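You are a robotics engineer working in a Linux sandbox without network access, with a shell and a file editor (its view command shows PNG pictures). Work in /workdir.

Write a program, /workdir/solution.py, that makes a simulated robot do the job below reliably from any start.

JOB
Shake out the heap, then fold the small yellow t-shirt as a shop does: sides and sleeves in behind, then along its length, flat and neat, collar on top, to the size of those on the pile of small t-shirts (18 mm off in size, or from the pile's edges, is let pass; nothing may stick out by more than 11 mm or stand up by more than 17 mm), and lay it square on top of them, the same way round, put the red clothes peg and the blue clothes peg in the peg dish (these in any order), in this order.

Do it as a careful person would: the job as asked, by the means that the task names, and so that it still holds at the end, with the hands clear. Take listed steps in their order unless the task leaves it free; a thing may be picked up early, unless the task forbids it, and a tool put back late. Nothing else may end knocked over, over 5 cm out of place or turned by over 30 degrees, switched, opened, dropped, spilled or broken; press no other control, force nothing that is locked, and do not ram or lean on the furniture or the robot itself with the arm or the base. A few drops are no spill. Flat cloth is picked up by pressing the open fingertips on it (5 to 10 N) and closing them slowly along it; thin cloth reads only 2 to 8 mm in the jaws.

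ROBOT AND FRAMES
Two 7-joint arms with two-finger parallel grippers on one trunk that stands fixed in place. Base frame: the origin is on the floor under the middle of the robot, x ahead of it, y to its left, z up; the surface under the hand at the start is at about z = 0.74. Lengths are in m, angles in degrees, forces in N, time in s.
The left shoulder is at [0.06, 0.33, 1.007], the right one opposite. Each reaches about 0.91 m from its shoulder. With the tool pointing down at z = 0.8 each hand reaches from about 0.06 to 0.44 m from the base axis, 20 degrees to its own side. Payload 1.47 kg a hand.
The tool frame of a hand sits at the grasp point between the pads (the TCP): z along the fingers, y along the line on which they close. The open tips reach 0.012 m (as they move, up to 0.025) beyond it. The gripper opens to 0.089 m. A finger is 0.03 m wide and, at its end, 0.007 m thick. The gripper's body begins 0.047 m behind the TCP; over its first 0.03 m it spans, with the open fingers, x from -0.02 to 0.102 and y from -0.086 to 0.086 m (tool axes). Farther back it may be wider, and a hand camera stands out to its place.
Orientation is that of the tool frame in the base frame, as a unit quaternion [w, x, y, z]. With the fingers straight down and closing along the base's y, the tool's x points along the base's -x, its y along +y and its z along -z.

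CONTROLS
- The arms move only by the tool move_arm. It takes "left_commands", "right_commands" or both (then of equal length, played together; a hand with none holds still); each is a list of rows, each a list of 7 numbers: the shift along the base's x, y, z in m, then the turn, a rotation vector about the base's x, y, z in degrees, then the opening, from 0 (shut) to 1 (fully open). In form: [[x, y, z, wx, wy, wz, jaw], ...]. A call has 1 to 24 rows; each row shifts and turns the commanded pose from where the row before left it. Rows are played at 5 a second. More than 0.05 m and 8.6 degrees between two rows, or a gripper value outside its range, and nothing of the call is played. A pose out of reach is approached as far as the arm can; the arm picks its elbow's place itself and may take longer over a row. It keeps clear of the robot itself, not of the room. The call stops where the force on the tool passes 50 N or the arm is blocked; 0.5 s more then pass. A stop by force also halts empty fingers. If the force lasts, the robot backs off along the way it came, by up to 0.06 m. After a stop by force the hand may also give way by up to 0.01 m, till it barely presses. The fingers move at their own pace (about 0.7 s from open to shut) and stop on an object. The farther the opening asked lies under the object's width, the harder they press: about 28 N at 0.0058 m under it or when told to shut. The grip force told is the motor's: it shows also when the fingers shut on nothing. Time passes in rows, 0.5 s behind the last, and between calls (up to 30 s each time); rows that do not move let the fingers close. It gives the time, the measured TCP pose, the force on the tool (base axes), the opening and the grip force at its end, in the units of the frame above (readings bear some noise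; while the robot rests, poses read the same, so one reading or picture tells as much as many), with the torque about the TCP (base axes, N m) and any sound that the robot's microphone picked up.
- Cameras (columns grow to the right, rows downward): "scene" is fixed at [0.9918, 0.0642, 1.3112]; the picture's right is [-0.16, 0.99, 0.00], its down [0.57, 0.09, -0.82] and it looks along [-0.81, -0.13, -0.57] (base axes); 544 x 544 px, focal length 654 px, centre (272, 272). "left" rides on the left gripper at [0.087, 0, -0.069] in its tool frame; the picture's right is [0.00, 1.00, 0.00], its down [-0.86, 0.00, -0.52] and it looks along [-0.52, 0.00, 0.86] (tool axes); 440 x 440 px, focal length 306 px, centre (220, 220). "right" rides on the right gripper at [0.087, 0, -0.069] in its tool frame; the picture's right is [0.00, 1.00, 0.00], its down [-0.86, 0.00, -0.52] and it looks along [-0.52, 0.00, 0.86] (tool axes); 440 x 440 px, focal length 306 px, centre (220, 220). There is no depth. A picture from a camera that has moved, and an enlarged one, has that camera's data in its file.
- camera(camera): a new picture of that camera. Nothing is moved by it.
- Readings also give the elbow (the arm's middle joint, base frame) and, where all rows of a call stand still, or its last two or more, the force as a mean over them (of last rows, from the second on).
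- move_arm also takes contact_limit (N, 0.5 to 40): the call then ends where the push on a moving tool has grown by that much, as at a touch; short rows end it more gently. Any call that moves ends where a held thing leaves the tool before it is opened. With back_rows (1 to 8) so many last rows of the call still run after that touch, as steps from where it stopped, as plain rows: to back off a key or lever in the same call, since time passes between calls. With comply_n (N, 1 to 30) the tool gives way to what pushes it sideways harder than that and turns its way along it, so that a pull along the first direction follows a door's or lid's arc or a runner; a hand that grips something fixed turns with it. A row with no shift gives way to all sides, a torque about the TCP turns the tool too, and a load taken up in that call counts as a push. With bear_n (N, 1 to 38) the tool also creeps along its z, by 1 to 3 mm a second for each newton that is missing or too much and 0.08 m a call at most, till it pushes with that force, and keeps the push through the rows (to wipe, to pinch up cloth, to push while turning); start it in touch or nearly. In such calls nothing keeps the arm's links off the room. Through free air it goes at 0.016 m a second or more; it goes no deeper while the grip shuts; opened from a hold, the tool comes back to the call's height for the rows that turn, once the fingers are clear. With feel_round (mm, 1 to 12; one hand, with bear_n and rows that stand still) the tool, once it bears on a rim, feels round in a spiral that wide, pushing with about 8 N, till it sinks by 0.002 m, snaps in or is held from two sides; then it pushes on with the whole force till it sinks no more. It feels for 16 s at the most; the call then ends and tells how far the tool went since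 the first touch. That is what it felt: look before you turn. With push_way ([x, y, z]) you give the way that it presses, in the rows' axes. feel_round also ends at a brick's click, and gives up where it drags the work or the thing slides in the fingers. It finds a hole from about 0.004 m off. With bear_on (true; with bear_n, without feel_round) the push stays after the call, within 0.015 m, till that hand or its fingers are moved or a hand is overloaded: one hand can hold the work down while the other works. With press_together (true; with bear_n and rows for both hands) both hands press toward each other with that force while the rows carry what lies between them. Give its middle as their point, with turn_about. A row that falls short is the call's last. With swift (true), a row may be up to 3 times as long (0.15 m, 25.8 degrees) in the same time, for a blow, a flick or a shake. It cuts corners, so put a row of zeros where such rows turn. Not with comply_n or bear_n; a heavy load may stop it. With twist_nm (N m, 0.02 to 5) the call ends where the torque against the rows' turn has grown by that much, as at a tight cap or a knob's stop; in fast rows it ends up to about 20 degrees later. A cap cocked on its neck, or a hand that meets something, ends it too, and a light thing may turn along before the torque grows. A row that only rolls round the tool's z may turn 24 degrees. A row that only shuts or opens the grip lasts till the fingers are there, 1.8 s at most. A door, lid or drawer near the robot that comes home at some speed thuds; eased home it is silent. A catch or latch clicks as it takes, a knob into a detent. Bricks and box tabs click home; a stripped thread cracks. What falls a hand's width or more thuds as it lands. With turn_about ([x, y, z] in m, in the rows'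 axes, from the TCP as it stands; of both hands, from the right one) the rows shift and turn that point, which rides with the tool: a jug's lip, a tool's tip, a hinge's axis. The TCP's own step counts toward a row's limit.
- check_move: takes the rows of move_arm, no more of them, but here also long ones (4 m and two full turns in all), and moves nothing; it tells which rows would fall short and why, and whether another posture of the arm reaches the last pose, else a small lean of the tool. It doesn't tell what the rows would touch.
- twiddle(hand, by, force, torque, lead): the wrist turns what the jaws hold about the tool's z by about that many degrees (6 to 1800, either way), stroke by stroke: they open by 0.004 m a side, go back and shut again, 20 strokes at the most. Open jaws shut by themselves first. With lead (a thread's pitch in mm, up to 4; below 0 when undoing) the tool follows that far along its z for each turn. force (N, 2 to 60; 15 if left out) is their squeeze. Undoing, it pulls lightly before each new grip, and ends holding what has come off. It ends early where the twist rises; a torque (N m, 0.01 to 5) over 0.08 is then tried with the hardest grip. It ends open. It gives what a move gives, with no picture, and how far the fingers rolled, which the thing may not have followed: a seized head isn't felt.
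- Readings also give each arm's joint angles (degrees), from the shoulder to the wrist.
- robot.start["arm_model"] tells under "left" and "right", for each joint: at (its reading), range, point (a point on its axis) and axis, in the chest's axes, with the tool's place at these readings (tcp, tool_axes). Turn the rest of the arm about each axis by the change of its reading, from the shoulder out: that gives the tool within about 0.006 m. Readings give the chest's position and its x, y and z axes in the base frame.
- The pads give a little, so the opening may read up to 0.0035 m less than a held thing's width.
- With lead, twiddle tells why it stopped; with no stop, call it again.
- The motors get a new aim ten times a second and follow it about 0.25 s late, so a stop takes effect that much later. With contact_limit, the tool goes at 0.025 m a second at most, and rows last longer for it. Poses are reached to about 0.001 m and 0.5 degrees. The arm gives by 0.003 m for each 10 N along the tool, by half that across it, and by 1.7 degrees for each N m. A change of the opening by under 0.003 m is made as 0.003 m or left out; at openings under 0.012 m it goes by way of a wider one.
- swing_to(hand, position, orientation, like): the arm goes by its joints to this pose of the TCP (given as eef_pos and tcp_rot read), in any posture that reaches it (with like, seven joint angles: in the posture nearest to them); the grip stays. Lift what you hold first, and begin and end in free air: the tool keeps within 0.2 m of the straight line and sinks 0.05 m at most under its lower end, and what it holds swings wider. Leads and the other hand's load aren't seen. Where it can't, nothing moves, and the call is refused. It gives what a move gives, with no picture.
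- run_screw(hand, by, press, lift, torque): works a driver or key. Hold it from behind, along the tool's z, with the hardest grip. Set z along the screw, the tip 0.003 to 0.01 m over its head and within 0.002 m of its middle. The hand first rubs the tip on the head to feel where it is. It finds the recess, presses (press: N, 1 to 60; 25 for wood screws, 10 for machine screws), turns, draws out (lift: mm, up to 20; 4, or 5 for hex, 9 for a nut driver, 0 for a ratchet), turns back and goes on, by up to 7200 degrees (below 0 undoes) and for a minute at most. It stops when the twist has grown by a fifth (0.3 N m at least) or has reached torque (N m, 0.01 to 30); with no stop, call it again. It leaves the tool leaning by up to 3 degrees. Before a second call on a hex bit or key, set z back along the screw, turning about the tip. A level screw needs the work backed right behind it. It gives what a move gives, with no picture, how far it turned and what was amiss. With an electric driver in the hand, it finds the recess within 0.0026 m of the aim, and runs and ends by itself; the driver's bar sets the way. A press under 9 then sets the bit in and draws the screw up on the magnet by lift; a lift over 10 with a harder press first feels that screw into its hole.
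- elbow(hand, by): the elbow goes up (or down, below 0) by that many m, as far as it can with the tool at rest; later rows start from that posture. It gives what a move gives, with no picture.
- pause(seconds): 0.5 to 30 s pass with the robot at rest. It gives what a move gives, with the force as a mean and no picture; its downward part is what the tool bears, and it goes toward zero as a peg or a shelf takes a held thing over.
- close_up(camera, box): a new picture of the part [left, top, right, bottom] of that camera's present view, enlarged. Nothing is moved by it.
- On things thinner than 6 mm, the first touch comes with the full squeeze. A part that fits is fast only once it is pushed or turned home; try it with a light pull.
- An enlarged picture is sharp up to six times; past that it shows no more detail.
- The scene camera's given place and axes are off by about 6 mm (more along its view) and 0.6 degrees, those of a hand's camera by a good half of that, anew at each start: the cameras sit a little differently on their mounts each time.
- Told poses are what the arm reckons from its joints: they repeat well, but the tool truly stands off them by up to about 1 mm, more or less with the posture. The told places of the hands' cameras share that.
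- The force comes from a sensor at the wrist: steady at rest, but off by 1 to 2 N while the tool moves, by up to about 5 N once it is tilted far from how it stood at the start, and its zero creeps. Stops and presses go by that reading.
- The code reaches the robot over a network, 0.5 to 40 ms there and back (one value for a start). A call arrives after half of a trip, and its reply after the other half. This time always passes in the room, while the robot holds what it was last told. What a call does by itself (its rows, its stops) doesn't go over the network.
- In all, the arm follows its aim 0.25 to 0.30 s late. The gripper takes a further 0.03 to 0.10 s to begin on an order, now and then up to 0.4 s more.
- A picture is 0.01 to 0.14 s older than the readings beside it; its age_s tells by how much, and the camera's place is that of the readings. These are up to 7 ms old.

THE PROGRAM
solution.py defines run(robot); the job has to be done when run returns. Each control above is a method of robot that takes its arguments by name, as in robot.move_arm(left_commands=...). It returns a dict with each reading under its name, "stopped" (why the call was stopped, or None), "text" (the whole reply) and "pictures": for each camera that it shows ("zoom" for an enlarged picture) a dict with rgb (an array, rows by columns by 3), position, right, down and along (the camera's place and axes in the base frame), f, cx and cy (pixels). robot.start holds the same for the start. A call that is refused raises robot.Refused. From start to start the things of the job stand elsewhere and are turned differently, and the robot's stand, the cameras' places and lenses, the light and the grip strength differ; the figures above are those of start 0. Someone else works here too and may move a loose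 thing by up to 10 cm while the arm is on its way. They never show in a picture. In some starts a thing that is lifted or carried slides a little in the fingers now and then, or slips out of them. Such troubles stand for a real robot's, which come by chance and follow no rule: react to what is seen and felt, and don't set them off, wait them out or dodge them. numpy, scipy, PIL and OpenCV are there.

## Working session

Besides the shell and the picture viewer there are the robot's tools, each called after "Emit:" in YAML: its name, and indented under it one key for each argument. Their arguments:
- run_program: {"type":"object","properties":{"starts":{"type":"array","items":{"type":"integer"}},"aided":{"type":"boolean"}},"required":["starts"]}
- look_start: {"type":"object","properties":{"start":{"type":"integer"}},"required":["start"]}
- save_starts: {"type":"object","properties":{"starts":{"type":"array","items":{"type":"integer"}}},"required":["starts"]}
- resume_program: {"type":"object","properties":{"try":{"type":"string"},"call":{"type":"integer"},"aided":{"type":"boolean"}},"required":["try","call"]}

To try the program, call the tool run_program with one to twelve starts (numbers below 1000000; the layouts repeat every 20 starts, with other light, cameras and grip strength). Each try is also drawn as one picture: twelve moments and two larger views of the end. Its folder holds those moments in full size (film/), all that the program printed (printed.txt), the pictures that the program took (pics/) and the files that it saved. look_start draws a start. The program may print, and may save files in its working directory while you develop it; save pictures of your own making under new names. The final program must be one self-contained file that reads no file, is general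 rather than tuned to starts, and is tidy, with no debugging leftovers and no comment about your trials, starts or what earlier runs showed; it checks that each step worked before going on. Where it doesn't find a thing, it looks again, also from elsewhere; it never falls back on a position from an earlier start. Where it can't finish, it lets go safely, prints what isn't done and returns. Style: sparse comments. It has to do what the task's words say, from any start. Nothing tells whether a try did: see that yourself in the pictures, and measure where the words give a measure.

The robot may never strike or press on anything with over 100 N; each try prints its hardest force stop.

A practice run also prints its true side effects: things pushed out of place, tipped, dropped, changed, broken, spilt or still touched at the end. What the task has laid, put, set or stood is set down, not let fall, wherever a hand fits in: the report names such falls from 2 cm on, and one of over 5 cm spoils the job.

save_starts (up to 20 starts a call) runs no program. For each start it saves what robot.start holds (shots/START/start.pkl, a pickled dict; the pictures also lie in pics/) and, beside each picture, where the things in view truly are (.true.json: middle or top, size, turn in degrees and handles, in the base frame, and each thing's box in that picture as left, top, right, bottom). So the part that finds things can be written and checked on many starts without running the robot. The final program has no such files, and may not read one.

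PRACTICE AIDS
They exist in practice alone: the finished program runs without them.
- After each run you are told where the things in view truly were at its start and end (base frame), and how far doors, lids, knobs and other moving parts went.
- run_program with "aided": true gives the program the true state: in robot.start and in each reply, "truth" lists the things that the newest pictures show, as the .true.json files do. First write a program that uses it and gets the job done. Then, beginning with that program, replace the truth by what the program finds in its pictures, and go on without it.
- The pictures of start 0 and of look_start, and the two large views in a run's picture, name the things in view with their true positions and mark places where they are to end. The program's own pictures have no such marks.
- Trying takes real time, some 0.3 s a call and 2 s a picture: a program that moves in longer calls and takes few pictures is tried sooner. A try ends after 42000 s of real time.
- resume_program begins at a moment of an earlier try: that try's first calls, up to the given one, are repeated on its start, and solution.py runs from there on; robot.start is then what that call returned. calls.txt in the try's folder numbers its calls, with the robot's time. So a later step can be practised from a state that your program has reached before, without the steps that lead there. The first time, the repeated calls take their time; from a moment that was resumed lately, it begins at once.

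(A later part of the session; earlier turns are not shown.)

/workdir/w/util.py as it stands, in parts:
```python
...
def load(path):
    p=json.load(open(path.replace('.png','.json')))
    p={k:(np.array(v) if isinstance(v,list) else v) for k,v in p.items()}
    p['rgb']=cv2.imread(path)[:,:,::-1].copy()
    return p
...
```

View /workdir/runs/017_start2/film.png

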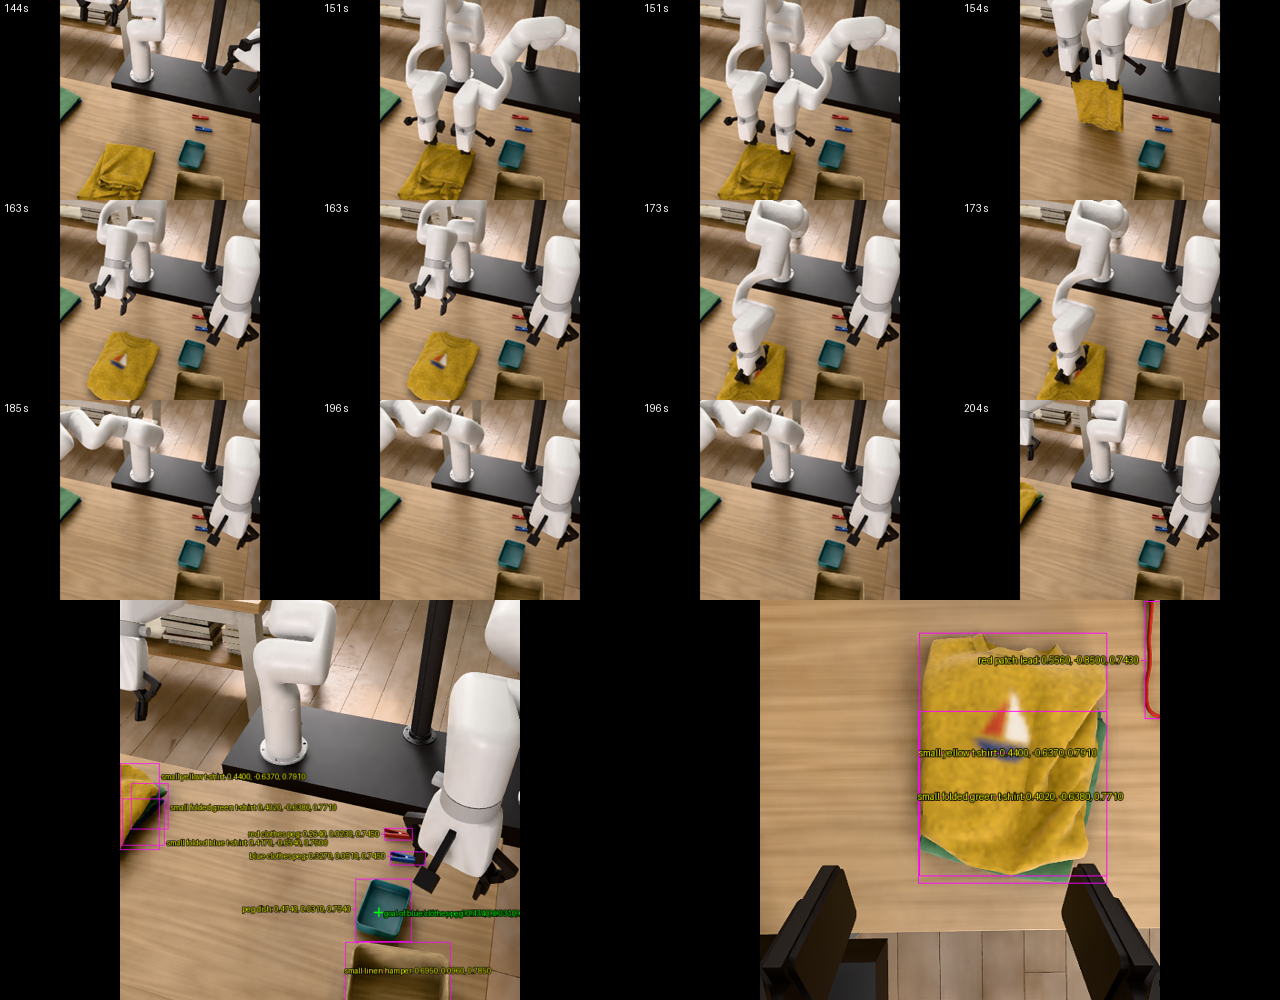

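```bash
cd /workdir && cat runs/017_start2/printed.txt | head -30; python3 -c "
import json
t=json.load(open('shots/2/pics/000_scene.true.json'))
for x in t['things']: print(x)
print({k:v for k,v in t.items() if k!='things'})
"; cat w/e12.py
```

```text
{'name': 'small yellow t-shirt', 'centre': [0.437, -0.296, 0.776], 'corners': [[0.551, -0.357, 0.742], [0.413, -0.201, 0.747], [0.329, -0.227, 0.75], [0.456, -0.409, 0.749]], 'top_z': 0.872, 'own_corners': [[0.354, -0.287, 0.742], [0.445, -0.27, 0.742], [0.455, -0.398, 0.741], [0.38, -0.223, 0.741]], 'lies_open': 0.17, 'neck': [0.533, -0.36, 0.742], 'box': [87, 289, 234, 402]}
{'name': 'red clothes peg', 'centre': [0.264, 0.023, 0.745], 'size': [0.074, 0.018, 0.011], 'yaw': -83.0, 'tilt': 0, 'foot_top_z': [0.74, 0.751], 'box': [359, 310, 405, 326]}
{'name': 'peg dish', 'top': [0.474, 0.031, 0.744], 'size': [0.074, 0.104], 'yaw': -93.0}
{'name': 'blue clothes peg', 'centre': [0.327, 0.051, 0.745], 'size': [0.074, 0.018, 0.011], 'yaw': -86.0, 'tilt': 0, 'foot_top_z': [0.74, 0.751], 'box': [367, 342, 415, 360]}
{'name': 'peg dish', 'centre': [0.474, 0.031, 0.754], 'size': [0.085, 0.115, 0.028], 'yaw': -93.0, 'tilt': 0, 'foot_top_z': [0.74, 0.768], 'box': [320, 379, 396, 464]}
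{'name': 'small folded green t-shirt', 'centre': [0.421, -0.639, 0.771], 'size': [0.215, 0.244, 0.021], 'yaw': -100.0, 'tilt': 0, 'foot_top_z': [0.761, 0.781], 'box': [0, 236, 58, 332]}
{'name': 'small folded blue t-shirt', 'centre': [0.418, -0.654, 0.75], 'size': [0.215, 0.244, 0.021], 'yaw': -102.0, 'tilt': 0, 'foot_top_z': [0.738, 0.762], 'box': [0, 269, 60, 337]}
{'name': 'small linen hamper', 'centre': [0.7, 0.077, 0.785], 'size': [0.165, 0.215, 0.09], 'yaw': -84.0, 'tilt': 0, 'foot_top_z': [0.74, 0.83], 'box': [289, 463, 435, 544]}
{'time_s': 0.0}
WIG = 0.0012
def frame(blob, guess):
    t = np.roll(blob.edge, -6, 0) - np.roll(blob.edge, 6, 0)
    a = np.arctan2(t[:, 1], t[:, 0]); m = np.angle(np.exp(4j * a).sum()) / 4
    for _ in range(3):
        d = wrap(a - m, np.pi / 2); m += np.mean(d[abs(d) < 0.25])
    u = way(guess + wrap(np.degrees(m) - guess, 90)); v = leftof(u)
    A, B = (blob.edge - blob.centre) @ u, (blob.edge - blob.centre) @ v
    lo, hi = np.median(A[(A < 0) & (abs(B) < 0.08)]), np.percentile(A[(A > 0) & (abs(B) < 0.09)], 75)
    r, l = np.median(B[(B < 0) & (abs(A) < 0.08)]), np.median(B[(B > 0) & (abs(A) < 0.08)])
    c = blob.centre + (lo + hi) / 2 * u + (r + l) / 2 * v
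    say('frame', c, angle(u), hi - lo, l - r)
    return c, u, hi - lo, l - r
class X:
    def __init__(s, robot):
        s.robot = robot; s.a = Arms(robot); loglook(robot.start, 'start'); say('clock', time.time())
        s.pc = np.array([0.421, -0.639]); s.pu = way(-10); s.pv = leftof(s.pu)
    def look(s, cam='right'):
        r = s.robot.camera(camera=cam); loglook(r, cam); return r['pictures'][cam]
    def stereo(s, c, z=0.):
        R = facing(0, 31.3); cam = R.apply([0.087, 0, -0.069 - NIB])
        s.a.move({'right': [(at(c + [-0.03, -0.06], 0.33 + z) - cam, R, 1.)]}, 0.11); p = s.look()
        s.a.move({'right': [(at(c + [-0.03, 0.06], 0.33 + z) - cam, R, 1.)]}, 0.11); p = s.look()
        s.blob = View(p, TABLE + 0.016 + z).shirt()
    def go(s, stops, step=0.03):
        s.a.move({'right': [(p, reaching('right', p, facing(h))) for p, h in stops]}, step)
    def slide(s, c, h, stops, force=3.5):
        a = s.a
        a.move({'right': [(at(c, 0.10), facing(h), 1.)]}, 0.1)
        a.move({'right': [(at(c, 0.05), facing(h)), (at(c, 0.015), facing(h)), (at(c, 0.002), facing(h)), (at(c, -0.003), facing(h))]})
        z = a.nib('right')[2] - TABLE
        a.move({'right': [(at(p, z), facing(t)) for p, t in stops]}, 0.045, bear_n=force)
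        a.move({'right': [(a.nib('right') + 0.02 * UP,), (a.nib('right') + 0.065 * UP,)]})
    def over(s, c, u, L, H=0.09):
        a = s.a; pu = s.pu; h = angle(pu) - 90
        f = c - (L / 2 - 0.012) * u
        a.pinch({'right': (f, angle(u) - 90)}, 0.04, lift=0.015)
        Q = lambda x, z: (at(s.pc + x * pu, z), h)
        s.go([(at(f + 0.005 * pu, 0.05), h), (at(f + 0.008 * pu, H), h), Q(0.06, H), Q(-0.02, H), Q(-0.095, H - 0.005), Q(-0.112, 0.056)], 0.04)
        a.release(['right'], -pu)
        s.stereo(s.pc - 0.02 * pu, 0.04)
    def flip(s, f, u, L):
        a = s.a; v = leftof(u); pts = {'left': 0.072, 'right': -0.072}
        a.pinch({h: (f + 0.012 * u + l * v, angle(u) + (90 if h == 'left' else -90)) for h, l in pts.items()}, lift=0.015)
        o = f - 0.06 * u
        go = lambda stops, step: a.carry({h: [at(o + x * u + l * v, z) for x, z in stops] for h, l in pts.items()}, step)
        go([(0.02, 0.10), (-0.03, 0.19), (-0.03, L + 0.02)], 0.045); s.look('scene')
        go([(0.02, L + 0.005), (0.11, L - 0.05), (0.2, 0.11), (L, 0.04), (L + 0.01, 0.018)], 0.04)
        a.release(HANDS, u)
        return o + (L / 2 + 0.01) * u

def run(robot):
    x = X(robot); a = x.a
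    a.move({'right': [(np.array([0.5, -0.3, 0.95]), facing(-80), 0.5)], 'left': [(np.array([0.5, -0.08, 0.97]), facing(60), 0.5)]}, 0.1)
    c = x.flip(np.array([0.503, -0.214]), way(0), 0.255)
    a.move({'left': [(np.array([0.56, 0.0, 1.0]), facing(40)), (np.array([0.56, 0.13, 1.0]), facing(-20), 1.)]}, 0.1)
    x.stereo(c); c, u, L, W = frame(x.blob, 180)
    turn = wrap(angle(x.pu) - angle(u)); turn = turn if turn < 0 else turn - 360
    x.slide(c, 80, [(c + np.array([0.04, -0.02]) * k, 80 + turn * k) for k in (0.5, 1)])
    x.stereo(c + [0.04, -0.02]); c, u, L, W = frame(x.blob, angle(x.pu))
    d = angle(x.pu) - angle(u); goal = x.pc + (0.122 + 0.04 + 0.06) * x.pu
    x.slide(c - (L / 2 - 0.06) * u, -10, [(goal + 0.03 * x.pu + 0.24 * x.pv, -10 + d), (goal + 0.015 * x.pu + 0.04 * x.pv, -10 + d), (goal, -10 + d)])
    x.stereo(goal + [0.03, 0]); c, u, L, W = frame(x.blob, angle(x.pu))
    x.over(c, u, L); frame(x.blob, angle(x.pu))
    say(TRUTH.get('small folded green t-shirt'))
```

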